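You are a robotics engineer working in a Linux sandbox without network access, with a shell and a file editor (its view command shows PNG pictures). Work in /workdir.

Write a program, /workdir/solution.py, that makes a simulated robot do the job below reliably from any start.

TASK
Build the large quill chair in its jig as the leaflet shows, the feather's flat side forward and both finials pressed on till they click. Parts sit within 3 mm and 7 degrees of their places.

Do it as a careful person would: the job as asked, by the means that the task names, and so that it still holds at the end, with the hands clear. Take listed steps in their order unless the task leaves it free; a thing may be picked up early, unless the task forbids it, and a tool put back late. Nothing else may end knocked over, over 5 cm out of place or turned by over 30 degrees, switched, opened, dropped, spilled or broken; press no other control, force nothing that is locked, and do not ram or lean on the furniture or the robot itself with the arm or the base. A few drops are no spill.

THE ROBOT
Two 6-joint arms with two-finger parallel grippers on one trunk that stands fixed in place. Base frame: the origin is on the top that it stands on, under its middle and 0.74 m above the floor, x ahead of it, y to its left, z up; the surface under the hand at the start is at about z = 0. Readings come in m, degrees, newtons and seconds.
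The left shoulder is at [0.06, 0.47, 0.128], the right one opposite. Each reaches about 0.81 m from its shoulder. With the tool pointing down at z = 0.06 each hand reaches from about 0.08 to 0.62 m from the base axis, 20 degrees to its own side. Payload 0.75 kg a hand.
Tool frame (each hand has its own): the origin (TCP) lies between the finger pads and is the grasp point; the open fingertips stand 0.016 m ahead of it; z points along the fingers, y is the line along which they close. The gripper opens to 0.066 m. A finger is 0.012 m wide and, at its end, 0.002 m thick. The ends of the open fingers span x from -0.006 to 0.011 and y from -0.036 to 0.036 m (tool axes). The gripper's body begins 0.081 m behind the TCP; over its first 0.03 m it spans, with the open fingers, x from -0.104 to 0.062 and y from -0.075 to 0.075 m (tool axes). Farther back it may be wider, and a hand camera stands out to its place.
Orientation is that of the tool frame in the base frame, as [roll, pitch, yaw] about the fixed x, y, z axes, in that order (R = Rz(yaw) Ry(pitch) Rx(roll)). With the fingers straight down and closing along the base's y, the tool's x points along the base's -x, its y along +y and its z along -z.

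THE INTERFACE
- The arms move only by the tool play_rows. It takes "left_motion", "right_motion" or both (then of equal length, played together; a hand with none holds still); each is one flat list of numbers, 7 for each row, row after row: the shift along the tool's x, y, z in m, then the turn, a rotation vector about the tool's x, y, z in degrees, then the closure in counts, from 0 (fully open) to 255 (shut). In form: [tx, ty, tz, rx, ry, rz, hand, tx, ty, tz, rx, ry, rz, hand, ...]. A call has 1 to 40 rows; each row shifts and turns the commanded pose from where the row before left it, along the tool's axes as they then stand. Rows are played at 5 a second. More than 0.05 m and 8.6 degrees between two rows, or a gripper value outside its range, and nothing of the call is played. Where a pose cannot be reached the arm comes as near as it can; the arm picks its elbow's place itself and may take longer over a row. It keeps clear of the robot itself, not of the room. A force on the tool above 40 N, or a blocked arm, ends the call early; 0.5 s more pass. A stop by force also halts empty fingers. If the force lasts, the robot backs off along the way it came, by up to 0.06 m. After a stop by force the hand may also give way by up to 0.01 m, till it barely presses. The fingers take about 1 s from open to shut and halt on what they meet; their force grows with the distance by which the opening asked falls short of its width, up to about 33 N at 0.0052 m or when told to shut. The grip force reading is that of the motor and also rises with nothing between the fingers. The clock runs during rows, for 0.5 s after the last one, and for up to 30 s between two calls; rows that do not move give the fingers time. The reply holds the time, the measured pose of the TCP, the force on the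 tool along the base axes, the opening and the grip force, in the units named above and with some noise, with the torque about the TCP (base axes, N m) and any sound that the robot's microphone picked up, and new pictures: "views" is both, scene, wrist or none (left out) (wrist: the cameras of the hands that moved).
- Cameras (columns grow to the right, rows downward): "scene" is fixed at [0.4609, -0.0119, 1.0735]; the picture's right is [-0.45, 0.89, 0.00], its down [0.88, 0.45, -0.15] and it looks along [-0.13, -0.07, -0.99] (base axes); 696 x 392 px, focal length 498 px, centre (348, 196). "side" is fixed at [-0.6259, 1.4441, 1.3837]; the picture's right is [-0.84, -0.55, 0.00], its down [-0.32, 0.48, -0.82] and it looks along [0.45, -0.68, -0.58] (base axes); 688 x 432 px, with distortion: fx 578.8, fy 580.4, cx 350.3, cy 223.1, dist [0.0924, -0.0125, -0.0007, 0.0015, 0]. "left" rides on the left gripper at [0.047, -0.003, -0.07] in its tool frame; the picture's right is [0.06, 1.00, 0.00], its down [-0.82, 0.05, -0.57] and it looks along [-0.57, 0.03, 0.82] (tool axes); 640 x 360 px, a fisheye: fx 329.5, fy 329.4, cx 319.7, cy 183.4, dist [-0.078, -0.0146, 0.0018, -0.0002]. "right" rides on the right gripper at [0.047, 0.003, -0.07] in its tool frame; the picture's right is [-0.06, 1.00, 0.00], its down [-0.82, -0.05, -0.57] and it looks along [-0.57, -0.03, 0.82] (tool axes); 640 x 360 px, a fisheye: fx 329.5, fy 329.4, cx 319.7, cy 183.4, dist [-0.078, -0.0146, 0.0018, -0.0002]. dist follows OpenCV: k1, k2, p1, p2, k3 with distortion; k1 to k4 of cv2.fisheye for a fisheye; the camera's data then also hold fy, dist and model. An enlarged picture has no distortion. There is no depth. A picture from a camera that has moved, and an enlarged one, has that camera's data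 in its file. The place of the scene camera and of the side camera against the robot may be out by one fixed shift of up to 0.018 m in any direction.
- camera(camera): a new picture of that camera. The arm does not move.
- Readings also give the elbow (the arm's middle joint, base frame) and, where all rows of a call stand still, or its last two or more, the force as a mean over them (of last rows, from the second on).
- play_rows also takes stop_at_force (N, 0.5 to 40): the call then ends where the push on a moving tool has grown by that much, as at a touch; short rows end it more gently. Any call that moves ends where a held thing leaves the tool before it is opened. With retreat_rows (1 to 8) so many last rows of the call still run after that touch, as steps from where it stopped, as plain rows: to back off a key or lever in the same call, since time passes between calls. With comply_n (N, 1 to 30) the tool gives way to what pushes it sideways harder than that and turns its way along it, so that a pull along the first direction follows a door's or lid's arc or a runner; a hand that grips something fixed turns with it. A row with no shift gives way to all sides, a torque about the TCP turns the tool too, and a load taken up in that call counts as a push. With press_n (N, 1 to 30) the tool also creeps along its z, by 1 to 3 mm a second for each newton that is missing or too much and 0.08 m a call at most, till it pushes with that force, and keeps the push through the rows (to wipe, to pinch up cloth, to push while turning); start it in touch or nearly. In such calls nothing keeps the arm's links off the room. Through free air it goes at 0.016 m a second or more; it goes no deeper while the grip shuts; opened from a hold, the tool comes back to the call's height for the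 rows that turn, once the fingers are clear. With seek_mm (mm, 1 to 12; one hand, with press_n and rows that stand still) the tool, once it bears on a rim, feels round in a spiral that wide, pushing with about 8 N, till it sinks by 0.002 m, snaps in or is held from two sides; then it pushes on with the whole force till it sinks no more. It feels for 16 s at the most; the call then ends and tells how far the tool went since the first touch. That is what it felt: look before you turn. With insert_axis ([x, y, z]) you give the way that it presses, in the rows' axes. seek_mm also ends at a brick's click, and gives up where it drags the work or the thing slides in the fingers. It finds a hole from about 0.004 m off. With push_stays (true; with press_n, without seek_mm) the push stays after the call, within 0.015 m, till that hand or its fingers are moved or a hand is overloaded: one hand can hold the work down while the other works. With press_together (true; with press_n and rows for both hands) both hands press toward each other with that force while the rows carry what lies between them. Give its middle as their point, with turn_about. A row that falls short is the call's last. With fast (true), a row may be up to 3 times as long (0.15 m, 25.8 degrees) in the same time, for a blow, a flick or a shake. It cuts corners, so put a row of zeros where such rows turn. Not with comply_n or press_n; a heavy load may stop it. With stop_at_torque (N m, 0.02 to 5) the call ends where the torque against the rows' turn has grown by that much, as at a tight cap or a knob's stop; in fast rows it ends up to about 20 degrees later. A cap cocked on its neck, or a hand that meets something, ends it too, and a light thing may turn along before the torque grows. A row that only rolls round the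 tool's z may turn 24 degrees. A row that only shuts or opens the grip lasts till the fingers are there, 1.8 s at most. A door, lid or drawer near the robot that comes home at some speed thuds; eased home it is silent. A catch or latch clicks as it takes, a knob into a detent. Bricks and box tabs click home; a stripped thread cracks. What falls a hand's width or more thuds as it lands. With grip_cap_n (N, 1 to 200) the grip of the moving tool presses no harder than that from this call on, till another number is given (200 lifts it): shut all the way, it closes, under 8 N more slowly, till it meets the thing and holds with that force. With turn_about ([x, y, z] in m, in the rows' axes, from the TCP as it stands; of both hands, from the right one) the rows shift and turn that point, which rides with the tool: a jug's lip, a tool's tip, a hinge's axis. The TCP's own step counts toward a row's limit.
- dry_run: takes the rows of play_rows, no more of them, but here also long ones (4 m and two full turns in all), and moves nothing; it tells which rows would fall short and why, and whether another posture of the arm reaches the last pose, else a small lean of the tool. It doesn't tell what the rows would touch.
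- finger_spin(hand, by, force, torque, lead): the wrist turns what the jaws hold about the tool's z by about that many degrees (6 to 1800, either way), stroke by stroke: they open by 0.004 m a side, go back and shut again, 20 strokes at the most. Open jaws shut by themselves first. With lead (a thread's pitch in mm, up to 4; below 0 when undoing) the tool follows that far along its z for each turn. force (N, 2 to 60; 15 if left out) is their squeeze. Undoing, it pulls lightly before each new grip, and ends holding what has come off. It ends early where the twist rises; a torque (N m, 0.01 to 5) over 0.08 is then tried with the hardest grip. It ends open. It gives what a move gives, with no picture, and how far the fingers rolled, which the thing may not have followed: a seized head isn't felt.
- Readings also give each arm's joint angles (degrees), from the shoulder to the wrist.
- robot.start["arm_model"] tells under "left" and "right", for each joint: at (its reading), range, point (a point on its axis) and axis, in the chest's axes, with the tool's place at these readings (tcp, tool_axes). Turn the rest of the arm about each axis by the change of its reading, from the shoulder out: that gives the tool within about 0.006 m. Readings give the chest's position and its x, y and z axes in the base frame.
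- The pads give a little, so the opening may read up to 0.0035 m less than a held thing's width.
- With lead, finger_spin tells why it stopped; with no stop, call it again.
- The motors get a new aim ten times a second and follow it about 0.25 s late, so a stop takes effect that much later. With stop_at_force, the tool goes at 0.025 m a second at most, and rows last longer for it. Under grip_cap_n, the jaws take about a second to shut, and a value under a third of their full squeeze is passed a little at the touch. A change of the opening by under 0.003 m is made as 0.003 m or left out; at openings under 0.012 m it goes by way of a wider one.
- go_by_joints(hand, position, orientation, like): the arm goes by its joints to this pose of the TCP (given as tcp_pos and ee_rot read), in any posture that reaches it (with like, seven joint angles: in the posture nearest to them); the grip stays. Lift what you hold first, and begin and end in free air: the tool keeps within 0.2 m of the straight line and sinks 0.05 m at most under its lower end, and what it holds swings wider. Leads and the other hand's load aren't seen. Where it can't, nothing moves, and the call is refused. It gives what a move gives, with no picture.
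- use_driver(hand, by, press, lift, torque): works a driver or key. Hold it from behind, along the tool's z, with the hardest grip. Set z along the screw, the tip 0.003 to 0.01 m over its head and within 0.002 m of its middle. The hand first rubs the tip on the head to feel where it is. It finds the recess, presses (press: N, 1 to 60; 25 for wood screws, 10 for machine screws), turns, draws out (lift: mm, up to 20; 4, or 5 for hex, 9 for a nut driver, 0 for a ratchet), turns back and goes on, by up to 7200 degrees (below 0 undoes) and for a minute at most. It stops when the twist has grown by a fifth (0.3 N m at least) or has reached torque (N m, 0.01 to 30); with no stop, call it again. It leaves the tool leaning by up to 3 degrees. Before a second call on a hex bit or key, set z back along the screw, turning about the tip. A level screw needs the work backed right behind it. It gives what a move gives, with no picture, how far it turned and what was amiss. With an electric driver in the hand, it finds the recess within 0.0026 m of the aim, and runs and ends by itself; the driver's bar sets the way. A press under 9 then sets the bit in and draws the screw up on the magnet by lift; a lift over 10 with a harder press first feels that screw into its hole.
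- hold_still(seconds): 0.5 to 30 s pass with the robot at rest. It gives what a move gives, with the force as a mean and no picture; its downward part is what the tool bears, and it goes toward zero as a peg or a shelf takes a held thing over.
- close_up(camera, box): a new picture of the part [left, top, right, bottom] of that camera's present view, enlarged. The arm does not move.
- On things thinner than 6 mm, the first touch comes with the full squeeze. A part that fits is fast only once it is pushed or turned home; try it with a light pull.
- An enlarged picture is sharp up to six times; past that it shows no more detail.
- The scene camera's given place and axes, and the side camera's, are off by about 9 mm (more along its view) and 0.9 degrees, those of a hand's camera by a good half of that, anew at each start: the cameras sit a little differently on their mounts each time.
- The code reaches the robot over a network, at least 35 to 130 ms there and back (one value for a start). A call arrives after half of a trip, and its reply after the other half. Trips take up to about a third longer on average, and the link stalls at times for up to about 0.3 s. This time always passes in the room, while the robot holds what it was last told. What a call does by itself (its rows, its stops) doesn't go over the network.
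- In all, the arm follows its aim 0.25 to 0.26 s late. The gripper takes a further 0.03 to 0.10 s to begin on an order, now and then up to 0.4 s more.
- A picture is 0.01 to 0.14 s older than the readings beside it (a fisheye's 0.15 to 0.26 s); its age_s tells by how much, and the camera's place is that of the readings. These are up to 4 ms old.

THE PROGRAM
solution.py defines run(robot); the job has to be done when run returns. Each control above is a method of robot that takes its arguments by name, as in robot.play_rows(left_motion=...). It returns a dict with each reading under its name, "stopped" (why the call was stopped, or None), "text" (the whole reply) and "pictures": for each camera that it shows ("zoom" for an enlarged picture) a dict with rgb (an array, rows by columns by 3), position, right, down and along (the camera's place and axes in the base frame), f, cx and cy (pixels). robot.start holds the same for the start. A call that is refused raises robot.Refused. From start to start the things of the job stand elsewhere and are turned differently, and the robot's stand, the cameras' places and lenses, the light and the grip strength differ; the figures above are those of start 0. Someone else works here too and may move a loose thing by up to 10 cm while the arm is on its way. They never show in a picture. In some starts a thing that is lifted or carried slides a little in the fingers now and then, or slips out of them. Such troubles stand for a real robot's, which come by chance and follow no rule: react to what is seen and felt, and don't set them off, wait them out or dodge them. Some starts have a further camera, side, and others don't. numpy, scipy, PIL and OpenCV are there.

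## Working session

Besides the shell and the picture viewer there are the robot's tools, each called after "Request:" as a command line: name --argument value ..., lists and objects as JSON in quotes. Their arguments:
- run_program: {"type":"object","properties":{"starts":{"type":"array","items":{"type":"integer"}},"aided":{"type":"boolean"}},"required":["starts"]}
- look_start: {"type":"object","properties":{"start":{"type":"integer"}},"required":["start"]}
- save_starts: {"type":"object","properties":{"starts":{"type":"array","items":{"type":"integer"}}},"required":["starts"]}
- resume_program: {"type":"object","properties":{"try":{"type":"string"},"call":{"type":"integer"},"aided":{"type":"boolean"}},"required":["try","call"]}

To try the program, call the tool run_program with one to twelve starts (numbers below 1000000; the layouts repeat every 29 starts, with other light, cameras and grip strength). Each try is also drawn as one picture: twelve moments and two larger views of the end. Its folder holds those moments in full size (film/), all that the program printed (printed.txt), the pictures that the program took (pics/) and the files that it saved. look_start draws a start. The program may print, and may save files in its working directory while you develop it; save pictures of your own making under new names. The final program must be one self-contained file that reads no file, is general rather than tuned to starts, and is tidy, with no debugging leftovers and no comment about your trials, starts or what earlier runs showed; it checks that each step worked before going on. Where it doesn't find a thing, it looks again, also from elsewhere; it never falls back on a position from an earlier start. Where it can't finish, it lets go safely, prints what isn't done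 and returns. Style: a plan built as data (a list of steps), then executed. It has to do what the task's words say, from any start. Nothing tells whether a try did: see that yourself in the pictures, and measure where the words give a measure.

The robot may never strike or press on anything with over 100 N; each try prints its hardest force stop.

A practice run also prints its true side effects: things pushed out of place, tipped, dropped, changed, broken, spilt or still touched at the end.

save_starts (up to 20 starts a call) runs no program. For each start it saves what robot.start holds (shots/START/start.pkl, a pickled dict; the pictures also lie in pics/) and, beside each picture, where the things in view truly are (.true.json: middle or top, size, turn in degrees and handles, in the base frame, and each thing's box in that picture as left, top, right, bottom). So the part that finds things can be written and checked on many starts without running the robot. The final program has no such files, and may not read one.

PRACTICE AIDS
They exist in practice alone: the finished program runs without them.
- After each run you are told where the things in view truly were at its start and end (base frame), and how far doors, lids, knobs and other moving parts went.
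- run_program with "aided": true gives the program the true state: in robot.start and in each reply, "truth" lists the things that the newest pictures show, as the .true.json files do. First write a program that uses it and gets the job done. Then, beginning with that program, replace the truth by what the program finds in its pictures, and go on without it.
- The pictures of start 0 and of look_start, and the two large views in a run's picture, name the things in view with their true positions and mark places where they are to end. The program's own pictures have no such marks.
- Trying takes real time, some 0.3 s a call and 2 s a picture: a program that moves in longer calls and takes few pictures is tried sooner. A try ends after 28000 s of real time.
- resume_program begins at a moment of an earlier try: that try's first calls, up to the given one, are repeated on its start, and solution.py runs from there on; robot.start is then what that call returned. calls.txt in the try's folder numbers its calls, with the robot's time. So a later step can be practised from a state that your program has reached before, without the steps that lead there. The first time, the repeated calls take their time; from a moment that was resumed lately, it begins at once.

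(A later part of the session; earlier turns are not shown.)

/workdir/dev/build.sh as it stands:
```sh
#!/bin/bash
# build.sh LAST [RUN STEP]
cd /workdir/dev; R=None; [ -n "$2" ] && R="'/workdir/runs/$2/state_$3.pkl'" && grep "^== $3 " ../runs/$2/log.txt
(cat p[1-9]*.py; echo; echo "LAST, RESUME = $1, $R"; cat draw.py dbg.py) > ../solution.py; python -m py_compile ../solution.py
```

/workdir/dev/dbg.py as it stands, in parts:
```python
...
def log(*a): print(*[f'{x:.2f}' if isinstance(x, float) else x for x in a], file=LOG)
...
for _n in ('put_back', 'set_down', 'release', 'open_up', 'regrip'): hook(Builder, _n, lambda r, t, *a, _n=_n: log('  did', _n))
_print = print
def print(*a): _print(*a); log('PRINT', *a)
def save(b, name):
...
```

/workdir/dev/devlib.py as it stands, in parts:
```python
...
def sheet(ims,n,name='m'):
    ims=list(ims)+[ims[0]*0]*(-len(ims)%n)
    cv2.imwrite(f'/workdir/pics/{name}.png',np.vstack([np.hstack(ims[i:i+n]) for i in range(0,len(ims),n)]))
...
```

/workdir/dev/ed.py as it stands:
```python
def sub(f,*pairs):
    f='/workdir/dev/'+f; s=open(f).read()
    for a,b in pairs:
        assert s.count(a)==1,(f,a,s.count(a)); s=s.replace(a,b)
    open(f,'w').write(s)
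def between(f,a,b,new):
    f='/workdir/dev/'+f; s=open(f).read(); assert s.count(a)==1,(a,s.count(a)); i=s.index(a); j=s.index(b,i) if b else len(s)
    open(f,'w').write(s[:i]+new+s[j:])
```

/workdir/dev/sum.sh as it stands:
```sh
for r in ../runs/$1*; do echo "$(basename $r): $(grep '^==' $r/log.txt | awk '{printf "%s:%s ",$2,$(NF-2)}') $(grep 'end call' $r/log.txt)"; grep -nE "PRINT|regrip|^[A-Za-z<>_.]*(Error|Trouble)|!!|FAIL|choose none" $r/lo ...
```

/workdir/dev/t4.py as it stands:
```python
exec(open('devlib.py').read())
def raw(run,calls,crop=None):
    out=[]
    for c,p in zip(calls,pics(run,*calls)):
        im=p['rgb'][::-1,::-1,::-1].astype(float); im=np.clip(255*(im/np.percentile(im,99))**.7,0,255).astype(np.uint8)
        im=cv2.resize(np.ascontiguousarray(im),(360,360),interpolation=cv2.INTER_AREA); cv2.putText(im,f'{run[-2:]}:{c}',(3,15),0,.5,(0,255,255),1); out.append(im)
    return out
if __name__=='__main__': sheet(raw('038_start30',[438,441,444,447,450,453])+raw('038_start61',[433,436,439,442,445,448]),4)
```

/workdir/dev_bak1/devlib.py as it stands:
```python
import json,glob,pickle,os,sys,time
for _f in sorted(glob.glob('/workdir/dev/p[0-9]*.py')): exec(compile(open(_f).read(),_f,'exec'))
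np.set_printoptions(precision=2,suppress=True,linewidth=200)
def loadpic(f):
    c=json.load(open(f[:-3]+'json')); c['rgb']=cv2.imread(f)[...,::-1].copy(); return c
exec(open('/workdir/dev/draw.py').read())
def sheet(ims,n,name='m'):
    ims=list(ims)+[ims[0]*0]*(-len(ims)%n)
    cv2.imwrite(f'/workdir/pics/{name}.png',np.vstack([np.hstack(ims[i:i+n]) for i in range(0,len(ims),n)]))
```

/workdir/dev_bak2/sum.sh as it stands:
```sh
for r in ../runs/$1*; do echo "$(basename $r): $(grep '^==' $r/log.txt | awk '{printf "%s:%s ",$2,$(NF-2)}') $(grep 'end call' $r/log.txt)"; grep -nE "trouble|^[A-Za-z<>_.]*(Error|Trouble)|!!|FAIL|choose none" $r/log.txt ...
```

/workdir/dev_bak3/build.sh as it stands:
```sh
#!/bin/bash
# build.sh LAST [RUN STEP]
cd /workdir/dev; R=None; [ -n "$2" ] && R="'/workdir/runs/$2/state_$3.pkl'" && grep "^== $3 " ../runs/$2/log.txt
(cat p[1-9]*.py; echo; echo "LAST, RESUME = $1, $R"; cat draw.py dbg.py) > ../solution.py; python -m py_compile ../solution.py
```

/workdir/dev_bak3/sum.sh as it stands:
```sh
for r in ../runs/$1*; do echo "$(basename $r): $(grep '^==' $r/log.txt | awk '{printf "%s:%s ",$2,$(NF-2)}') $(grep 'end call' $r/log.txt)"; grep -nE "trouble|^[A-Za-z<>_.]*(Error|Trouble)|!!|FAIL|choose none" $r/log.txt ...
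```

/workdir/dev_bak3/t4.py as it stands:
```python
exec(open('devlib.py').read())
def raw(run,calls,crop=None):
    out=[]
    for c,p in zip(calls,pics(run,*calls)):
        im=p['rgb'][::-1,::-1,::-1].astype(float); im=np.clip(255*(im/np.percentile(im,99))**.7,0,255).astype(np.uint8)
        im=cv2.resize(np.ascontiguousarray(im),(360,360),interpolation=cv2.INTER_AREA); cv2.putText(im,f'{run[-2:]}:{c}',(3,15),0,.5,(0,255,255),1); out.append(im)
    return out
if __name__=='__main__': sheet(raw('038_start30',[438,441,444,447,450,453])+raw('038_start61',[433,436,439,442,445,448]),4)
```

Request:
run_program --starts '[499997,500013,1022,20031]' --aided true

```text
start 499997: the program crashed; ended at 78 s after 37 calls; force stops 0; side effects: none; picture: runs/040_start499997/film.png
truly, at the start (base frame, m): swan quill leg middle [0.455, 0.32, 0.054], turned -90.0 degrees; swan quill leg middle [0.455, 0.272, 0.054], turned -90.0 degrees; swan quill leg middle [0.455, 0.224, 0.054], turned -90.0 degrees; swan quill leg middle [0.455, 0.176, 0.054], turned -90.0 degrees; quill stretcher frame middle [0.35, 0.185, 0.023], turned -90.0 degrees; maple seat frame middle [0.349, 0.288, 0.022], turned 91.0 degrees; long quill post middle [0.465, -0.136, 0.08], turned -90.0 degrees; long quill post middle [0.465, -0.248, 0.08], turned -90.0 degrees; maple back rail middle [0.38, -0.15, 0.023], turned -90.0 degrees; feather splat middle [0.465, -0.189, 0.055], turned -90.0 degrees; arched crest rail middle [0.454, -0.05, 0.02], turned 48.0 degrees; drop-in seat pad middle [0.367, -0.281, 0.019], turned 1.0 degrees; brass finial middle [0.42, -0.343, 0.017], turned -84.0 degrees; brass finial middle [0.384, -0.374, 0.017], turned 32.0 degrees; weighted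 chair jig middle [0.325, 0.02, 0.023], turned -90.0 degrees; chair job board middle [0.36, 0.02, 0.014], turned -90.0 degrees
truly, at the end (base frame, m): swan quill leg middle [0.455, 0.32, 0.054], turned -90.0 degrees; swan quill leg middle [0.455, 0.272, 0.054], turned -90.0 degrees; swan quill leg middle [0.455, 0.224, 0.054], turned -90.0 degrees; swan quill leg middle [0.455, 0.176, 0.054], turned -90.0 degrees; quill stretcher frame middle [0.35, 0.185, 0.023], turned -90.0 degrees; maple seat frame middle [0.349, 0.288, 0.022], turned 91.0 degrees; long quill post middle [0.465, -0.136, 0.08], turned -90.0 degrees; long quill post middle [0.465, -0.248, 0.08], turned -90.0 degrees; maple back rail middle [0.38, -0.15, 0.023], turned -90.0 degrees; feather splat middle [0.465, -0.189, 0.055], turned -90.0 degrees; arched crest rail middle [0.454, -0.05, 0.02], turned 48.0 degrees; drop-in seat pad middle [0.367, -0.281, 0.019], turned 1.0 degrees; brass finial middle [0.42, -0.343, 0.017], turned -84.0 degrees; brass finial middle [0.384, -0.374, 0.017], turned 32.0 degrees; weighted chair jig middle [0.325, 0.02, 0.023], turned -90.0 degrees; chair job board middle [0.36, 0.02, 0.014], turned -90.0 degrees
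Traceback (most recent call last):
  File "solution.py", line 2015, in run
    else: _run(P)
          ~~~~^^^
  File "solution.py", line 1899, in run
    builder.build(step)
    ~~~~~~~~~~~~~^^^^^^
  File "solution.py", line 2002, in build
    k = PLAN.index(step); save(b, k); log(f'== {k} {step.name} call {P.n} t {P.t:.0f} cpu {time.process_time():.0f}')
                                      ~~~^^^^^^^^^^^^^^^^^^^^^^^^^^^^^^^^^^^^^^^^^^^^^^^^^^^^^^^^^^^^^^^^^^^^^^^^^^^^
  File "solution.py", line 1936, in log
    def log(*a): print(*[f'{x:.2f}' if isinstance(x, float) else x for x in a], file=LOG)
                 ~~~~~^^^^^^^^^^^^^^^^^^^^^^^^^^^^^^^^^^^^^^^^^^^^^^^^^^^^^^^^^^^^^^^^^^^
TypeError: print() got an unexpected keyword argument 'file'

During handling of the above exception, another exception occurred:

Traceback (most recent call last):
  File "solution.py", line 2017, in run
    except Exception: log(traceback.format_exc()); print(traceback.format_exc()[-300:])
                      ~~~^^^^^^^^^^^^^^^^^^^^^^^^
  File "solution.py", line 1936, in log
    def log(*a): print(*[f'{x:.2f}' if isinstance(x, float) else x for x in a], file=LOG)
                 ~~~~~^^^^^^^^^^^^^^^^^^^^^^^^^^^^^^^^^^^^^^^^^^^^^^^^^^^^^^^^^^^^^^^^^^^
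TypeError: print() got an unexpected keyword argument 'file'

start 500013: the program crashed; ended at 83 s after 37 calls; force stops 0; side effects: none; picture: runs/040_start500013/film.png
truly, at the start (base frame, m): swan quill leg middle [0.455, 0.32, 0.054], turned -90.0 degrees; swan quill leg middle [0.455, 0.272, 0.054], turned -90.0 degrees; swan quill leg middle [0.455, 0.224, 0.054], turned -90.0 degrees; swan quill leg middle [0.455, 0.176, 0.054], turned -90.0 degrees; quill stretcher frame middle [0.35, 0.185, 0.023], turned -90.0 degrees; maple seat frame middle [0.268, 0.337, 0.02], turned 141.0 degrees; long quill post middle [0.465, -0.136, 0.08], turned -90.0 degrees; long quill post middle [0.465, -0.248, 0.08], turned -90.0 degrees; maple back rail middle [0.38, -0.15, 0.023], turned -90.0 degrees; feather splat middle [0.465, -0.189, 0.055], turned -90.0 degrees; arched crest rail middle [0.442, -0.059, 0.02], turned -68.0 degrees; drop-in seat pad middle [0.444, -0.37, 0.019], turned -27.0 degrees; brass finial middle [0.351, -0.235, 0.017], turned 143.0 degrees; brass finial middle [0.567, -0.224, 0.007], turned -4.0 degrees; weighted chair jig middle [0.325, 0.02, 0.023], turned -90.0 degrees; chair job board middle [0.36, 0.02, 0.014], turned -90.0 degrees
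truly, at the end (base frame, m): swan quill leg middle [0.455, 0.32, 0.054], turned -90.0 degrees; swan quill leg middle [0.455, 0.272, 0.054], turned -90.0 degrees; swan quill leg middle [0.455, 0.224, 0.054], turned -90.0 degrees; swan quill leg middle [0.455, 0.176, 0.054], turned -90.0 degrees; quill stretcher frame middle [0.35, 0.185, 0.023], turned -90.0 degrees; maple seat frame middle [0.268, 0.337, 0.02], turned 141.0 degrees; long quill post middle [0.465, -0.136, 0.08], turned -90.0 degrees; long quill post middle [0.465, -0.248, 0.08], turned -90.0 degrees; maple back rail middle [0.38, -0.15, 0.023], turned -90.0 degrees; feather splat middle [0.465, -0.189, 0.055], turned -90.0 degrees; arched crest rail middle [0.442, -0.059, 0.02], turned -68.0 degrees; drop-in seat pad middle [0.444, -0.37, 0.019], turned -27.0 degrees; brass finial middle [0.351, -0.235, 0.017], turned 143.0 degrees; brass finial middle [0.567, -0.224, 0.007], turned -4.0 degrees; weighted chair jig middle [0.325, 0.02, 0.023], turned -90.0 degrees; chair job board middle [0.36, 0.02, 0.014], turned -90.0 degrees
Traceback (most recent call last):
  File "solution.py", line 2015, in run
    else: _run(P)
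          ~~~~^^^
  File "solution.py", line 1899, in run
    builder.build(step)
    ~~~~~~~~~~~~~^^^^^^
  File "solution.py", line 2002, in build
    k = PLAN.index(step); save(b, k); log(f'== {k} {step.name} call {P.n} t {P.t:.0f} cpu {time.process_time():.0f}')
                                      ~~~^^^^^^^^^^^^^^^^^^^^^^^^^^^^^^^^^^^^^^^^^^^^^^^^^^^^^^^^^^^^^^^^^^^^^^^^^^^^
  File "solution.py", line 1936, in log
    def log(*a): print(*[f'{x:.2f}' if isinstance(x, float) else x for x in a], file=LOG)
                 ~~~~~^^^^^^^^^^^^^^^^^^^^^^^^^^^^^^^^^^^^^^^^^^^^^^^^^^^^^^^^^^^^^^^^^^^
TypeError: print() got an unexpected keyword argument 'file'

During handling of the above exception, another exception occurred:

Traceback (most recent call last):
  File "solution.py", line 2017, in run
    except Exception: log(traceback.format_exc()); print(traceback.format_exc()[-300:])
                      ~~~^^^^^^^^^^^^^^^^^^^^^^^^
  File "solution.py", line 1936, in log
    def log(*a): print(*[f'{x:.2f}' if isinstance(x, float) else x for x in a], file=LOG)
                 ~~~~~^^^^^^^^^^^^^^^^^^^^^^^^^^^^^^^^^^^^^^^^^^^^^^^^^^^^^^^^^^^^^^^^^^^
TypeError: print() got an unexpected keyword argument 'file'

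start 1022: the program crashed; ended at 80 s after 37 calls; force stops 0; side effects: none; picture: runs/040_start1022/film.png
truly, at the start (base frame, m): swan quill leg middle [0.455, 0.32, 0.054], turned -90.0 degrees; swan quill leg middle [0.455, 0.272, 0.054], turned -90.0 degrees; swan quill leg middle [0.455, 0.224, 0.054], turned -90.0 degrees; swan quill leg middle [0.455, 0.176, 0.054], turned -90.0 degrees; quill stretcher frame middle [0.35, 0.185, 0.023], turned -90.0 degrees; maple seat frame middle [0.265, 0.347, 0.02], turned 165.0 degrees; long quill post middle [0.465, -0.136, 0.08], turned -90.0 degrees; long quill post middle [0.465, -0.248, 0.08], turned -90.0 degrees; maple back rail middle [0.38, -0.15, 0.023], turned -90.0 degrees; feather splat middle [0.465, -0.189, 0.055], turned -90.0 degrees; arched crest rail middle [0.486, -0.014, 0.02], turned -56.0 degrees; drop-in seat pad middle [0.453, -0.322, 0.019], turned -96.0 degrees; brass finial middle [0.3, -0.351, 0.017], turned 89.0 degrees; brass finial middle [0.549, -0.249, 0.007], turned 0.0 degrees; weighted chair jig middle [0.325, 0.02, 0.023], turned -90.0 degrees; chair job board middle [0.36, 0.02, 0.014], turned -90.0 degrees
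truly, at the end (base frame, m): swan quill leg middle [0.455, 0.32, 0.054], turned -90.0 degrees; swan quill leg middle [0.455, 0.272, 0.054], turned -90.0 degrees; swan quill leg middle [0.455, 0.224, 0.054], turned -90.0 degrees; swan quill leg middle [0.455, 0.176, 0.054], turned -90.0 degrees; quill stretcher frame middle [0.35, 0.185, 0.023], turned -90.0 degrees; maple seat frame middle [0.265, 0.347, 0.02], turned 165.0 degrees; long quill post middle [0.465, -0.136, 0.08], turned -90.0 degrees; long quill post middle [0.465, -0.248, 0.08], turned -90.0 degrees; maple back rail middle [0.38, -0.15, 0.023], turned -90.0 degrees; feather splat middle [0.465, -0.189, 0.055], turned -90.0 degrees; arched crest rail middle [0.486, -0.014, 0.02], turned -56.0 degrees; drop-in seat pad middle [0.453, -0.322, 0.019], turned -96.0 degrees; brass finial middle [0.3, -0.351, 0.017], turned 89.0 degrees; brass finial middle [0.549, -0.249, 0.007], turned 0.0 degrees; weighted chair jig middle [0.325, 0.02, 0.023], turned -90.0 degrees; chair job board middle [0.36, 0.02, 0.014], turned -90.0 degrees
Traceback (most recent call last):
  File "solution.py", line 2015, in run
    else: _run(P)
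          ~~~~^^^
  File "solution.py", line 1899, in run
    builder.build(step)
    ~~~~~~~~~~~~~^^^^^^
  File "solution.py", line 2002, in build
    k = PLAN.index(step); save(b, k); log(f'== {k} {step.name} call {P.n} t {P.t:.0f} cpu {time.process_time():.0f}')
                                      ~~~^^^^^^^^^^^^^^^^^^^^^^^^^^^^^^^^^^^^^^^^^^^^^^^^^^^^^^^^^^^^^^^^^^^^^^^^^^^^
  File "solution.py", line 1936, in log
    def log(*a): print(*[f'{x:.2f}' if isinstance(x, float) else x for x in a], file=LOG)
                 ~~~~~^^^^^^^^^^^^^^^^^^^^^^^^^^^^^^^^^^^^^^^^^^^^^^^^^^^^^^^^^^^^^^^^^^^
TypeError: print() got an unexpected keyword argument 'file'

During handling of the above exception, another exception occurred:

Traceback (most recent call last):
  File "solution.py", line 2017, in run
    except Exception: log(traceback.format_exc()); print(traceback.format_exc()[-300:])
                      ~~~^^^^^^^^^^^^^^^^^^^^^^^^
  File "solution.py", line 1936, in log
    def log(*a): print(*[f'{x:.2f}' if isinstance(x, float) else x for x in a], file=LOG)
                 ~~~~~^^^^^^^^^^^^^^^^^^^^^^^^^^^^^^^^^^^^^^^^^^^^^^^^^^^^^^^^^^^^^^^^^^^
TypeError: print() got an unexpected keyword argument 'file'

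start 20031: the program crashed; ended at 78 s after 37 calls; force stops 0; side effects: none; picture: runs/040_start20031/film.png
truly, at the start (base frame, m): swan quill leg middle [0.455, 0.17, 0.054], turned -90.0 degrees; swan quill leg middle [0.455, 0.122, 0.054], turned -90.0 degrees; swan quill leg middle [0.455, 0.074, 0.054], turned -90.0 degrees; swan quill leg middle [0.455, 0.026, 0.054], turned -90.0 degrees; quill stretcher frame middle [0.35, 0.035, 0.023], turned -90.0 degrees; maple seat frame middle [0.318, 0.22, 0.021], turned -53.0 degrees; long quill post middle [0.465, -0.286, 0.08], turned -90.0 degrees; long quill post middle [0.465, -0.398, 0.08], turned -90.0 degrees; maple back rail middle [0.38, -0.3, 0.023], turned -90.0 degrees; feather splat middle [0.465, -0.339, 0.055], turned -90.0 degrees; arched crest rail middle [0.33, -0.3, 0.028], turned -90.0 degrees; drop-in seat pad middle [0.464, -0.488, 0.019], turned 10.0 degrees; brass finial middle [0.392, -0.517, 0.017], turned 51.0 degrees; brass finial middle [0.308, -0.5, 0.017], turned -41.0 degrees; teal t-shirt middle [0.303, 0.395, 0.034], its own corners (two of the hem, then the upper outer ends) [[0.372, 0.395, 0.002], [0.316, 0.395, 0.001], [0.275, 0.489, 0.001], [0.362, 0.313, 0.005]], the middle of its top edge [0.212, 0.4, 0.002], 21% lying open; yellow duster middle [0.384, -0.645, 0.016], its own corners [[0.398, -0.672, 0.001], [0.309, -0.639, 0.001], [0.392, -0.696, 0.021], [0.52, -0.68, 0.001]], 28% lying open
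truly, at the end (base frame, m): swan quill leg middle [0.455, 0.17, 0.054], turned -90.0 degrees; swan quill leg middle [0.455, 0.122, 0.054], turned -90.0 degrees; swan quill leg middle [0.455, 0.074, 0.054], turned -90.0 degrees; swan quill leg middle [0.455, 0.026, 0.054], turned -90.0 degrees; quill stretcher frame middle [0.35, 0.035, 0.023], turned -90.0 degrees; maple seat frame middle [0.318, 0.22, 0.021], turned -53.0 degrees; long quill post middle [0.465, -0.286, 0.08], turned -90.0 degrees; long quill post middle [0.465, -0.398, 0.08], turned -90.0 degrees; maple back rail middle [0.38, -0.3, 0.023], turned -90.0 degrees; feather splat middle [0.465, -0.339, 0.055], turned -90.0 degrees; arched crest rail middle [0.33, -0.3, 0.028], turned -90.0 degrees; drop-in seat pad middle [0.464, -0.488, 0.019], turned 10.0 degrees; brass finial middle [0.308, -0.5, 0.017], turned -41.0 degrees; weighted chair jig middle [0.325, -0.13, 0.023], turned -90.0 degrees; chair job board middle [0.36, -0.13, 0.014], turned -90.0 degrees; teal t-shirt middle [0.303, 0.395, 0.034], its own corners (two of the hem, then the upper outer ends) [[0.372, 0.395, 0.002], [0.316, 0.395, 0.001], [0.275, 0.489, 0.001], [0.362, 0.313, 0.005]], the middle of its top edge [0.212, 0.4, 0.002], 21% lying open
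Traceback (most recent call last):
  File "solution.py", line 2015, in run
    else: _run(P)
          ~~~~^^^
  File "solution.py", line 1899, in run
    builder.build(step)
    ~~~~~~~~~~~~~^^^^^^
  File "solution.py", line 2002, in build
    k = PLAN.index(step); save(b, k); log(f'== {k} {step.name} call {P.n} t {P.t:.0f} cpu {time.process_time():.0f}')
                                      ~~~^^^^^^^^^^^^^^^^^^^^^^^^^^^^^^^^^^^^^^^^^^^^^^^^^^^^^^^^^^^^^^^^^^^^^^^^^^^^
  File "solution.py", line 1936, in log
    def log(*a): print(*[f'{x:.2f}' if isinstance(x, float) else x for x in a], file=LOG)
                 ~~~~~^^^^^^^^^^^^^^^^^^^^^^^^^^^^^^^^^^^^^^^^^^^^^^^^^^^^^^^^^^^^^^^^^^^
TypeError: print() got an unexpected keyword argument 'file'

During handling of the above exception, another exception occurred:

Traceback (most recent call last):
  File "solution.py", line 2017, in run
    except Exception: log(traceback.format_exc()); print(traceback.format_exc()[-300:])
                      ~~~^^^^^^^^^^^^^^^^^^^^^^^^
  File "solution.py", line 1936, in log
    def log(*a): print(*[f'{x:.2f}' if isinstance(x, float) else x for x in a], file=LOG)
                 ~~~~~^^^^^^^^^^^^^^^^^^^^^^^^^^^^^^^^^^^^^^^^^^^^^^^^^^^^^^^^^^^^^^^^^^^
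TypeError: print() got an unexpected keyword argument 'file'
```

```bash
cd /workdir/dev; python - <<'E'
from ed import *
sub('dbg.py',("def log(*a): print(*","_print = print\ndef log(*a): _print(*"),("_print = print\ndef print(*a)","def print(*a)"))
E
./build.sh 99; rm -rf ../runs/040*; cd /tmp; python - <<'E'
import runpy
g=runpy.run_path('/workdir/solution.py'); g['log']('x'); g['print']('hello')
E
```

```text
hello
```

Request:
run_program --starts '[499997,500013,1022,20031]' --aided true

```text
start 499997: the program ran to its end; ended at 1663 s after 815 calls; force stops 1, the hardest at 40 N; side effects: none; picture: runs/041_start499997/film.png
truly, at the start (base frame, m): swan quill leg middle [0.455, 0.32, 0.054], turned -90.0 degrees; swan quill leg middle [0.455, 0.272, 0.054], turned -90.0 degrees; swan quill leg middle [0.455, 0.224, 0.054], turned -90.0 degrees; swan quill leg middle [0.455, 0.176, 0.054], turned -90.0 degrees; quill stretcher frame middle [0.35, 0.185, 0.023], turned -90.0 degrees; maple seat frame middle [0.349, 0.288, 0.022], turned 91.0 degrees; long quill post middle [0.465, -0.136, 0.08], turned -90.0 degrees; long quill post middle [0.465, -0.248, 0.08], turned -90.0 degrees; maple back rail middle [0.38, -0.15, 0.023], turned -90.0 degrees; feather splat middle [0.465, -0.189, 0.055], turned -90.0 degrees; arched crest rail middle [0.454, -0.05, 0.02], turned 48.0 degrees; drop-in seat pad middle [0.367, -0.281, 0.019], turned 1.0 degrees; brass finial middle [0.42, -0.343, 0.017], turned -84.0 degrees; brass finial middle [0.384, -0.374, 0.017], turned 32.0 degrees; weighted chair jig middle [0.325, 0.02, 0.023], turned -90.0 degrees; chair job board middle [0.36, 0.02, 0.014], turned -90.0 degrees
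truly, at the end (base frame, m): swan quill leg middle [0.343, -0.004, 0.077], turned -138.0 degrees; swan quill leg middle [0.29, 0.0, 0.062], turned -108.0 degrees; swan quill leg middle [0.35, 0.058, 0.061], turned -110.0 degrees; swan quill leg middle [0.297, 0.063, 0.061], turned -125.0 degrees; quill stretcher frame middle [0.32, 0.029, 0.067], turned -96.0 degrees; maple seat frame middle [0.317, 0.044, 0.108], turned -96.0 degrees; long quill post middle [0.153, 0.092, 0.012], turned 73.0 degrees; long quill post middle [0.159, 0.165, 0.011], turned -106.0 degrees; maple back rail middle [0.154, 0.129, 0.011], turned 79.0 degrees; feather splat middle [0.442, 0.052, 0.013], turned 165.0 degrees; arched crest rail middle [0.222, 0.108, 0.017], turned -109.0 degrees; drop-in seat pad middle [0.311, 0.046, 0.118], turned 84.0 degrees; brass finial middle [0.424, 0.102, 0.017], turned -31.0 degrees; brass finial middle [0.334, 0.025, 0.043], turned 54.0 degrees; teal t-shirt middle [0.304, 0.545, 0.034], its own corners (two of the hem, then the upper outer ends) [[0.373, 0.545, 0.002], [0.316, 0.545, 0.001], [0.275, 0.639, 0.001], [0.363, 0.463, 0.005]], the middle of its top edge [0.213, 0.55, 0.002], 21% lying open; yellow duster middle [0.384, -0.495, 0.016], its own corners [[0.398, -0.523, 0.001], [0.309, -0.489, 0.001], [0.391, -0.546, 0.021], [0.52, -0.53, 0.001]], 28% lying open
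second finial: the finial is not seen in its place
second finial: the finial is not to be found
second finial: the finial is not seen in the fingers
second finial: the left arm stopped: stopped in row 5 (left hand): the force on the tool passed its limit at 40 N (the readings are from after the stop); the commanded pose is now the measured one
second finial: the finial is not seen in its place
Stopped: the second finial could not be fitted.
Not done: second finial.

start 500013: the program ran to its end; ended at 1078 s after 509 calls; force stops 0; side effects: none; picture: runs/041_start500013/film.png
truly, at the start (base frame, m): swan quill leg middle [0.455, 0.32, 0.054], turned -90.0 degrees; swan quill leg middle [0.455, 0.272, 0.054], turned -90.0 degrees; swan quill leg middle [0.455, 0.224, 0.054], turned -90.0 degrees; swan quill leg middle [0.455, 0.176, 0.054], turned -90.0 degrees; quill stretcher frame middle [0.35, 0.185, 0.023], turned -90.0 degrees; maple seat frame middle [0.268, 0.337, 0.02], turned 141.0 degrees; long quill post middle [0.465, -0.136, 0.08], turned -90.0 degrees; long quill post middle [0.465, -0.248, 0.08], turned -90.0 degrees; maple back rail middle [0.38, -0.15, 0.023], turned -90.0 degrees; feather splat middle [0.465, -0.189, 0.055], turned -90.0 degrees; arched crest rail middle [0.442, -0.059, 0.02], turned -68.0 degrees; drop-in seat pad middle [0.444, -0.37, 0.019], turned -27.0 degrees; brass finial middle [0.351, -0.235, 0.017], turned 143.0 degrees; brass finial middle [0.567, -0.224, 0.007], turned -4.0 degrees; weighted chair jig middle [0.325, 0.02, 0.023], turned -90.0 degrees; chair job board middle [0.36, 0.02, 0.014], turned -90.0 degrees
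truly, at the end (base frame, m): swan quill leg middle [0.353, -0.012, 0.061], turned -138.0 degrees; swan quill leg middle [0.298, -0.012, 0.061], turned -118.0 degrees; swan quill leg middle [0.352, 0.052, 0.061], turned -116.0 degrees; swan quill leg middle [0.298, 0.052, 0.061], turned -117.0 degrees; quill stretcher frame middle [0.325, 0.02, 0.057], turned -90.0 degrees; maple seat frame middle [0.33, 0.02, 0.101], turned -89.0 degrees; long quill post middle [0.367, 0.056, 0.163], turned -63.0 degrees; long quill post middle [0.368, -0.016, 0.163], turned -76.0 degrees; maple back rail middle [0.368, 0.02, 0.129], turned -88.0 degrees; feather splat middle [0.368, 0.023, 0.166], turned -93.0 degrees; arched crest rail middle [0.367, 0.02, 0.22], turned -89.0 degrees; drop-in seat pad middle [0.326, 0.02, 0.109], turned 91.0 degrees; brass finial middle [0.367, 0.056, 0.232], turned -120.0 degrees; brass finial middle [0.567, -0.224, 0.007], turned -4.0 degrees; teal t-shirt middle [0.304, 0.545, 0.034], its own corners (two of the hem, then the upper outer ends) [[0.373, 0.545, 0.002], [0.316, 0.545, 0.001], [0.275, 0.639, 0.001], [0.363, 0.463, 0.005]], the middle of its top edge [0.213, 0.55, 0.002], 21% lying open; yellow duster middle [0.384, -0.495, 0.016], its own corners [[0.398, -0.523, 0.001], [0.309, -0.489, 0.001], [0.391, -0.546, 0.021], [0.52, -0.53, 0.001]], 28% lying open
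second finial: there is no way to take the finial
second finial: there is no way to take the finial
second finial: there is no way to take the finial
second finial: there is no way to take the finial
second finial: there is no way to take the finial
second finial: there is no way to take the finial
Stopped: the second finial could not be fitted.
Not done: second finial.

start 1022: the program ran to its end; ended at 1439 s after 666 calls; force stops 0; side effects: none; picture: runs/041_start1022/film.png
truly, at the start (base frame, m): swan quill leg middle [0.455, 0.32, 0.054], turned -90.0 degrees; swan quill leg middle [0.455, 0.272, 0.054], turned -90.0 degrees; swan quill leg middle [0.455, 0.224, 0.054], turned -90.0 degrees; swan quill leg middle [0.455, 0.176, 0.054], turned -90.0 degrees; quill stretcher frame middle [0.35, 0.185, 0.023], turned -90.0 degrees; maple seat frame middle [0.265, 0.347, 0.02], turned 165.0 degrees; long quill post middle [0.465, -0.136, 0.08], turned -90.0 degrees; long quill post middle [0.465, -0.248, 0.08], turned -90.0 degrees; maple back rail middle [0.38, -0.15, 0.023], turned -90.0 degrees; feather splat middle [0.465, -0.189, 0.055], turned -90.0 degrees; arched crest rail middle [0.486, -0.014, 0.02], turned -56.0 degrees; drop-in seat pad middle [0.453, -0.322, 0.019], turned -96.0 degrees; brass finial middle [0.3, -0.351, 0.017], turned 89.0 degrees; brass finial middle [0.549, -0.249, 0.007], turned 0.0 degrees; weighted chair jig middle [0.325, 0.02, 0.023], turned -90.0 degrees; chair job board middle [0.36, 0.02, 0.014], turned -90.0 degrees
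truly, at the end (base frame, m): swan quill leg middle [0.352, -0.011, 0.061], turned -124.0 degrees; swan quill leg middle [0.298, -0.011, 0.061], turned -121.0 degrees; swan quill leg middle [0.351, 0.053, 0.061], turned -124.0 degrees; swan quill leg middle [0.297, 0.053, 0.061], turned -102.0 degrees; quill stretcher frame middle [0.324, 0.021, 0.057], turned -90.0 degrees; maple seat frame middle [0.329, 0.021, 0.101], turned -90.0 degrees; long quill post middle [0.442, 0.066, 0.029], turned -105.0 degrees; long quill post middle [0.442, -0.006, 0.029], turned -97.0 degrees; maple back rail middle [0.414, 0.031, 0.033], turned -94.0 degrees; feather splat middle [0.452, 0.034, 0.023], turned -93.0 degrees; arched crest rail middle [0.498, 0.029, 0.019], turned -90.0 degrees; drop-in seat pad middle [0.325, 0.021, 0.109], turned 90.0 degrees; brass finial middle [0.51, 0.064, 0.018], turned -107.0 degrees; brass finial middle [0.51, -0.008, 0.018], turned 92.0 degrees; teal t-shirt middle [0.304, 0.545, 0.034], its own corners (two of the hem, then the upper outer ends) [[0.373, 0.545, 0.002], [0.316, 0.545, 0.001], [0.275, 0.639, 0.001], [0.363, 0.463, 0.005]], the middle of its top edge [0.213, 0.55, 0.002], 21% lying open; yellow duster middle [0.384, -0.495, 0.016], its own corners [[0.398, -0.523, 0.001], [0.309, -0.489, 0.001], [0.391, -0.546, 0.021], [0.52, -0.53, 0.001]], 28% lying open
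second finial: the finial is not seen in its place
second finial: there is no way to take the finial
second finial: there is no way to take the finial
second finial: there is no way to take the finial
second finial: the finial is not to be found
Stopped: the second finial could not be fitted.
Not done: second finial.

start 20031: the program ran to its end; ended at 1264 s after 619 calls; force stops 0; side effects: none; picture: runs/041_start20031/film.png
truly, at the start (base frame, m): swan quill leg middle [0.455, 0.17, 0.054], turned -90.0 degrees; swan quill leg middle [0.455, 0.122, 0.054], turned -90.0 degrees; swan quill leg middle [0.455, 0.074, 0.054], turned -90.0 degrees; swan quill leg middle [0.455, 0.026, 0.054], turned -90.0 degrees; quill stretcher frame middle [0.35, 0.035, 0.023], turned -90.0 degrees; maple seat frame middle [0.318, 0.22, 0.021], turned -53.0 degrees; long quill post middle [0.465, -0.286, 0.08], turned -90.0 degrees; long quill post middle [0.465, -0.398, 0.08], turned -90.0 degrees; maple back rail middle [0.38, -0.3, 0.023], turned -90.0 degrees; feather splat middle [0.465, -0.339, 0.055], turned -90.0 degrees; arched crest rail middle [0.33, -0.3, 0.028], turned -90.0 degrees; drop-in seat pad middle [0.464, -0.488, 0.019], turned 10.0 degrees; brass finial middle [0.392, -0.517, 0.017], turned 51.0 degrees; brass finial middle [0.308, -0.5, 0.017], turned -41.0 degrees; teal t-shirt middle [0.303, 0.395, 0.034], its own corners (two of the hem, then the upper outer ends) [[0.372, 0.395, 0.002], [0.316, 0.395, 0.001], [0.275, 0.489, 0.001], [0.362, 0.313, 0.005]], the middle of its top edge [0.212, 0.4, 0.002], 21% lying open; yellow duster middle [0.384, -0.645, 0.016], its own corners [[0.398, -0.672, 0.001], [0.309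, -0.639, 0.001], [0.392, -0.696, 0.021], [0.52, -0.68, 0.001]], 28% lying open
truly, at the end (base frame, m): swan quill leg middle [0.351, -0.161, 0.061], turned -31.0 degrees; swan quill leg middle [0.297, -0.161, 0.061], turned -105.0 degrees; swan quill leg middle [0.351, -0.097, 0.061], turned -107.0 degrees; swan quill leg middle [0.297, -0.097, 0.061], turned -123.0 degrees; quill stretcher frame middle [0.324, -0.129, 0.057], turned -90.0 degrees; maple seat frame middle [0.329, -0.129, 0.101], turned -90.0 degrees; long quill post middle [0.44, -0.095, 0.029], turned -101.0 degrees; long quill post middle [0.439, -0.167, 0.029], turned -92.0 degrees; maple back rail middle [0.418, -0.131, 0.032], turned -92.0 degrees; feather splat middle [0.456, -0.126, 0.022], turned -87.0 degrees; arched crest rail middle [0.496, -0.131, 0.019], turned -90.0 degrees; drop-in seat pad middle [0.324, -0.129, 0.109], turned 90.0 degrees; brass finial middle [0.508, -0.095, 0.018], turned -85.0 degrees; brass finial middle [0.508, -0.167, 0.018], turned -72.0 degrees; teal t-shirt middle [0.303, 0.395, 0.034], its own corners (two of the hem, then the upper outer ends) [[0.372, 0.395, 0.002], [0.316, 0.395, 0.001], [0.275, 0.489, 0.001], [0.362, 0.313, 0.005]], the middle of its top edge [0.212, 0.4, 0.002], 21% lying open; yellow duster middle [0.384, -0.645, 0.016], its own corners [[0.398, -0.672, 0.001], [0.309, -0.639, 0.001], [0.392, -0.696, 0.021], [0.52, -0.68, 0.001]], 28% lying open
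second finial: the finial is not seen in its place
second finial: there is no way to take the finial
second finial: there is no way to take the finial
second finial: there is no way to take the finial
second finial: the finial is not to be found
Stopped: the second finial could not be fitted.
Not done: second finial.
```

```bash
cd /workdir/dev; bash sum.sh 041 6; for s in 1022 20031; do sed -n '/^== 13/,/PRINT/p' ../runs/041_start$s/log.txt | cut -c1-190; done
```

```text
041_start1022: 0:80 1:164 2:213 3:261 4:308 5:371 6:429 7:496 8:552 9:604 10:668 11:733 12:810 13:879  end call 666 t 1438.70 cpu 258.94
343:   !! None snap
377:   !! None snap
385:   !! None thud, thud
392:PRINT second finial: the finial is not seen in its place
413:PRINT second finial: there is no way to take the finial
419:PRINT second finial: there is no way to take the finial
041_start20031: 0:78 1:159 2:224 3:280 4:333 5:405 6:519 7:574 8:620 9:670 10:740 11:800 12:856 13:912  end call 619 t 1264.20 cpu 222.48
371:   !! None snap
405:   !! None snap
413:   !! None thud, thud
420:PRINT second finial: the finial is not seen in its place
423:  look#501 r FAIL  0/0 d [0.1 0.4 0.1] v94
424:  look#503 r FAIL  0/0 d [0.1 0.4 0.1] v95
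041_start499997: 0:79 1:158 2:209 3:255 4:306 5:376 6:435 7:496 8:546 9:592 10:663 11:819 12:938 13:1008  end call 815 t 1662.50 cpu 286.21
311:  did regrip
330:  did regrip
412:   !! None snap
465:  look#581 r FAIL  398/1121 d [0.6 0.4 0.4] post:0.1 post:0.2 feather:0.2 rail:0.1 crest:0.1 finial:0.0 v97
466:  look#583 r FAIL  398/1096 d [0.8 0.4 0.5] post:0.1 post:0.2 feather:0.2 rail:0.2 crest:0.1 finial:0.0 v98
470:  look#587 r FAIL T 500/1263 d [0.3 0.3 0.2] post:0.1 post:0.3 feather:0.1 rail:0.1 crest:0.2 v100
041_start500013: 0:82 1:170 2:220 3:267 4:313 5:374 6:430 7:489 8:539 9:588 10:654 11:807 12:899 13:973  end call 509 t 1078.20 cpu 254.73
305:  did regrip
322:  did regrip
399:   !! None snap
413:PRINT second finial: there is no way to take the finial
419:PRINT second finial: there is no way to take the finial
425:PRINT second finial: there is no way to take the finial
== 13 second finial call 428 t 879 cpu 153
    grip 66 width 65.60
  look#432 r ok  195/196 d [0.2 0.1 0.3] 
   meas inspect finial 0.89/183 d [-0.  -0.   0.  -0.   0.1  0. ] at [ 185.6 -259.2    6.7] ax [ 19.3 -53.7] yaw -63.5 v80 
 choose right [-3.4  0.  15.5] head -70 lean -35 q [ 9. 42. 73. 36. 75. 66.] -> head 61 lean 50 q [ 55.   1.  99.  10.  30. -12.] short 0.00 cost 4.32 opening 28 0s
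    grip 28 width 27.50
  look#436 r ok  179/184 d [-0.6  0.1  0.2] 
   meas grab finial 0.91/207 d [-0.1 -0.1  0.  -0.9  0.3  0. ] at [ 185.5 -259.3    6.7] ax [ 20.1 -53.4] yaw -63.0 v81 
    creep  [  7.6 -18.7  11. ] -> [0.2 0.1 0.7] turn [-0.2  0.   0.1] Fz 0
    creep  [ 0.2  0.1 16.2] -> [0.4 0.2 1.3] turn [-0.1 -0.3  0.1] Fz 0
    grip 0 width 13.30
  look#442 r ok T 133/133 d [-0.3  0.3 -0.5] 
   meas grab finial 0.84/146 d [-0.1 -0.  -0.1  0.1 -0.3  0. ] at [ 185.3 -259.2    6.8] ax [ 20.  -53.5] yaw -64.8 v82 
    creep  [-1.3 -1.2  5.8] -> [-2.2 -0.9  1. ] turn [-0.   0.2 -0. ] Fz -2
  look#447 r ok  939/1095 d [ 1.1  0.2 -0.2] 
   meas check_hold finial 0.92/83 d [ 0.3  0.   0.  -0.  -0.9  0. ] at [  6.1 -34.5 245.3] ax [-0.  -0.7] yaw 61.0 v83 
    creep  [-2.2 -0.9 11.2] -> [0.2 0.2 0.5] turn [ 0.3 -0.1  0.1] Fz -2
    press (5,) [0.2 0.2 7. ] -> [ 0.  -0.5  1.5] turn [ 0.1 -0.   0. ] Fz 5
    creep  [ 0.  -0.5 -9. ] -> [ 0.3 -0.5 -1.5] turn [-0.3  0.  -0.1] Fz -1
  look#452 r ok  611/1135 d [-0.1  0.7 -0.9] post:0.4 feather:0.5 rail:0.2 crest:0.3 
   meas check_hold finial 0.86/115 d [ 0.6  0.  -0.1  0.3 -1.9 -0. ] at [  7.7 -33.8 235.9] ax [-0.1 -0.6] yaw 61.1 v84 
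    press (5,) [-0.1  0.2  8.2] -> [ 0.3 -0.6 -5.6] turn [-0.5  0.3 -0.1] Fz 1
    press (11,) [ 0.3 -0.6  0.9] -> [ 1.  -0.7  0.8] turn [ 0.3 -0.1 -0.2] Fz 2
  look#456 r ok T 600/1180 d [-0.   0.4 -0.1] post:0.2 feather:0.3 rail:0.1 crest:0.3 
   meas check_hold finial 0.76/130 d [ 3.2 -0.1 -0.8 -0.1 -2.2 -0. ] at [  9.9 -32.2 221.2] ax [-0.7 -0.5] yaw 60.9 v85 
   !! None snap
    press (13,) [ 2.4  1.5 -0. ] -> [ 0.5 -0.9 -0.9] turn [ 0.1 -0.1 -0. ] Fz -1
  look#459 r ok T 614/1163 d [1.1 0.5 1.1] post:0.1 feather:0.4 rail:0.1 crest:0.3 
   meas check_hold finial 0.87/126 d [-0.7  0.2  0.7  0.2 -3.7  0. ] at [  8.5 -35.2 222.3] ax [-1.5 -3.3] yaw 61.2 v86 
    grip 22.30 width 22.10
    creep  [ 12.5  22.6 -23.6] -> [ 0.3  0.6 -2.3] turn [ 0.  -0.   0.2] Fz 1
  look#464 r ok  506/1018 d [0.4 0.4 0.3] post:0.1 post:0.3 feather:0.2 rail:0.2 crest:0.4 
   meas sits finial 0.20/157 d [ 0.1 -0.  -1.6  0.   0.2 -0. ] at [  7.5 -34.2 219.8] ax [ 0.2 -0. ] yaw 1.2 v87 
   !! None thud, thud
    grip 66 width 65.60
  look#468 r ok  479/1038 d [ 0.5 -0.7 -0.4] post:0.1 post:0.3 feather:0.2 rail:0.4 crest:0.2 
   meas sits finial 0.25/196 d [ 0.1 -0.4  4.9  0.9  0.3  0. ] at [  7.6 -34.6 226.3] ax [ 0.3 -0.9] yaw 1.2 v88 
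  look#471 r ok  950/1684 d [0.3 1.  0. ] post:0.1 post:0.2 feather:0.1 rail:0.3 crest:0.5 finial:0.0 
   meas sits finial 0.17/146 d [ 0.  -0.  -4.1  0.  -0.1 -0. ] at [  6.6 -34.8 217.2] ax [-0.1 -0. ] yaw 0.3 v89 
   trouble in sits the finial is not seen in its place
PRINT second finial: the finial is not seen in its place
== 13 second finial call 455 t 912 cpu 147
    grip 66 width 65.90
  look#459 r ok  369/378 d [0.2 0.2 0.3] 
   meas inspect finial 0.83/188 d [-0.2 -0.  -0.  -0.   0.6 -0. ] at [ -43.5 -365.1   16.2] ax [-50.5 -26.9] yaw -144.9 v84 
 choose right [-3.4  0.  15.5] head -152 lean -38 q [-31.  -8. 155.  72.  35.  57.] -> head 46 lean 50 q [ 42. -13. 115.  10.  29. -12.] short 0.00 cost 6.35 opening 28 0s
    grip 28 width 27.70
  look#463 r ok  235/236 d [ 0.   0.3 -0.2] 
   meas grab finial 0.91/206 d [-0.5 -0.2  0.   0.2 -1.4  0. ] at [ -43.6 -364.9   16.6] ax [-50.6 -26.7] yaw -147.8 v85 
    creep  [-18.2 -11.4  13.3] -> [-2.8  0.2 -0.8] turn [-0.3  0.4 -0.1] Fz -2
    creep  [-2.8  0.2 14.7] -> [ 1.8 -3.   2. ] turn [-0.7 -0.7 -0.1] Fz 2
    creep  [ 1.8 -3.   2. ] -> [ 0.3 -1.2 -0.3] turn [ 0.1  0.1 -0.3] Fz -3
    grip 0 width 13.30
  look#470 r ok T 154/156 d [-0.1 -0.4  0.4] 
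   meas grab finial 0.79/153 d [-0.3 -0.5  0.  -1.5 -0.4 -0. ] at [ -43.2 -365.8   17. ] ax [-50.  -27.7] yaw -148.0 v86 
    creep  [1.4 0.4 2.5] -> [ 0.4  2.1 -1.7] turn [-0.3  0.5  0.1] Fz -1
  look#475 r ok  800/944 d [-1.  -0.4  0.3] 
   meas check_hold finial 0.93/114 d [ 1.1 -0.  -0.2 -0.3 -3.  -0.1] at [  6.5 -32.7 242.3] ax [-1.7 -1.7] yaw 46.3 v87 
    creep  [0.3 1.6 8. ] -> [-0.7 -0.7  0.9] turn [-0.  -0.2  0. ] Fz -3
    press (5,) [-0.7 -0.7  7.4] -> [-1.6 -0.5 -4.5] turn [-0.5  0.4 -0.1] Fz 4
    press (11,) [-1.6 -0.5  2. ] -> [ 0.7 -1.7  1.5] turn [ 0.1 -0.4 -0.3] Fz 0
  look#480 r ok T 527/1015 d [-0.4  1.4  0.7] post:0.2 feather:0.4 rail:0.2 crest:0.3 
   meas check_hold finial 0.86/132 d [-0.4 -0.   0.4 -0.3 -4.2 -0.1] at [  5.9 -36.2 223.9] ax [-1.2 -0.6] yaw 46.0 v88 
    press (13,) [-0.4 -2.7  1.3] -> [0.2 0.3 1. ] turn [-0.1 -0.3  0.1] Fz 3
  look#483 r ok T 527/1048 d [ 0.4 -0.2  0.2] post:0.2 feather:0.4 rail:0.3 crest:0.2 
   meas check_hold finial 0.83/133 d [ 0.2 -0.  -0.1 -0.2 -0.4 -0. ] at [  7.5 -34.3 222.5] ax [2.4 2.9] yaw 46.3 v89 
   !! None snap
    press (15,) [0.5 0.7 1.3] -> [-1.7 -0.7  0.6] turn [-0.1 -0.2 -0.2] Fz 1
  look#486 r ok T 459/927 d [-0.7 -1.2  0.7] post:0.1 feather:0.5 rail:0.2 crest:0.3 
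   meas check_hold finial 0.90/136 d [ 1.2 -0.1 -0.1 -0.6 -3.8 -0.1] at [  4.9 -36.  222.2] ax [-2.9 -1.9] yaw 45.9 v90 
    grip 22.30 width 22.30
    creep  [ 17.9  19.5 -22.9] -> [-1.1  1.2 -0.9] turn [0.  0.  0.2] Fz -2
  look#491 r ok  415/842 d [0.1 1.4 0.9] post:0.1 post:0.3 feather:0.2 rail:0.2 crest:0.3 
   meas sits finial 0.26/204 d [ 0.1 -0.1 11.4  0.8  0.7  0. ] at [  6.7 -34.8 232.4] ax [ 0.7 -0.8] yaw 1.1 v91 
   !! None thud, thud
    grip 66 width 65.50
  look#495 r ok  456/988 d [0.3 0.3 0.5] post:0.1 post:0.2 feather:0.2 rail:0.3 crest:0.2 finial:0.1 
   meas sits finial 0.30/199 d [ 0.  -0.2  6.2  1.5  0.4  0. ] at [  6.6 -34.9 227.2] ax [ 0.4 -1.5] yaw 1.1 v92 
  look#498 r ok  740/1446 d [-0.2  0.4  0.4] post:0.2 post:0.1 feather:0.1 rail:0.3 crest:0.2 finial:0.2 
   meas sits finial 0.18/137 d [-0.   0.1 -6.2 -0.1 -0.1  0. ] at [  6.6 -34.7 214.8] ax [-0.1  0.1] yaw 1.1 v93 
   trouble in sits the finial is not seen in its place
PRINT second finial: the finial is not seen in its place
```

```bash
cd /workdir/dev; cat > t7.py <<'E'
from t4 import *
sheet(raw('041_start1022',[446,451,455,458,463,467])+raw('041_start20031',[474,479,482,485,490,494]),4)
E
python t7.py
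```

```text
(no output)
```

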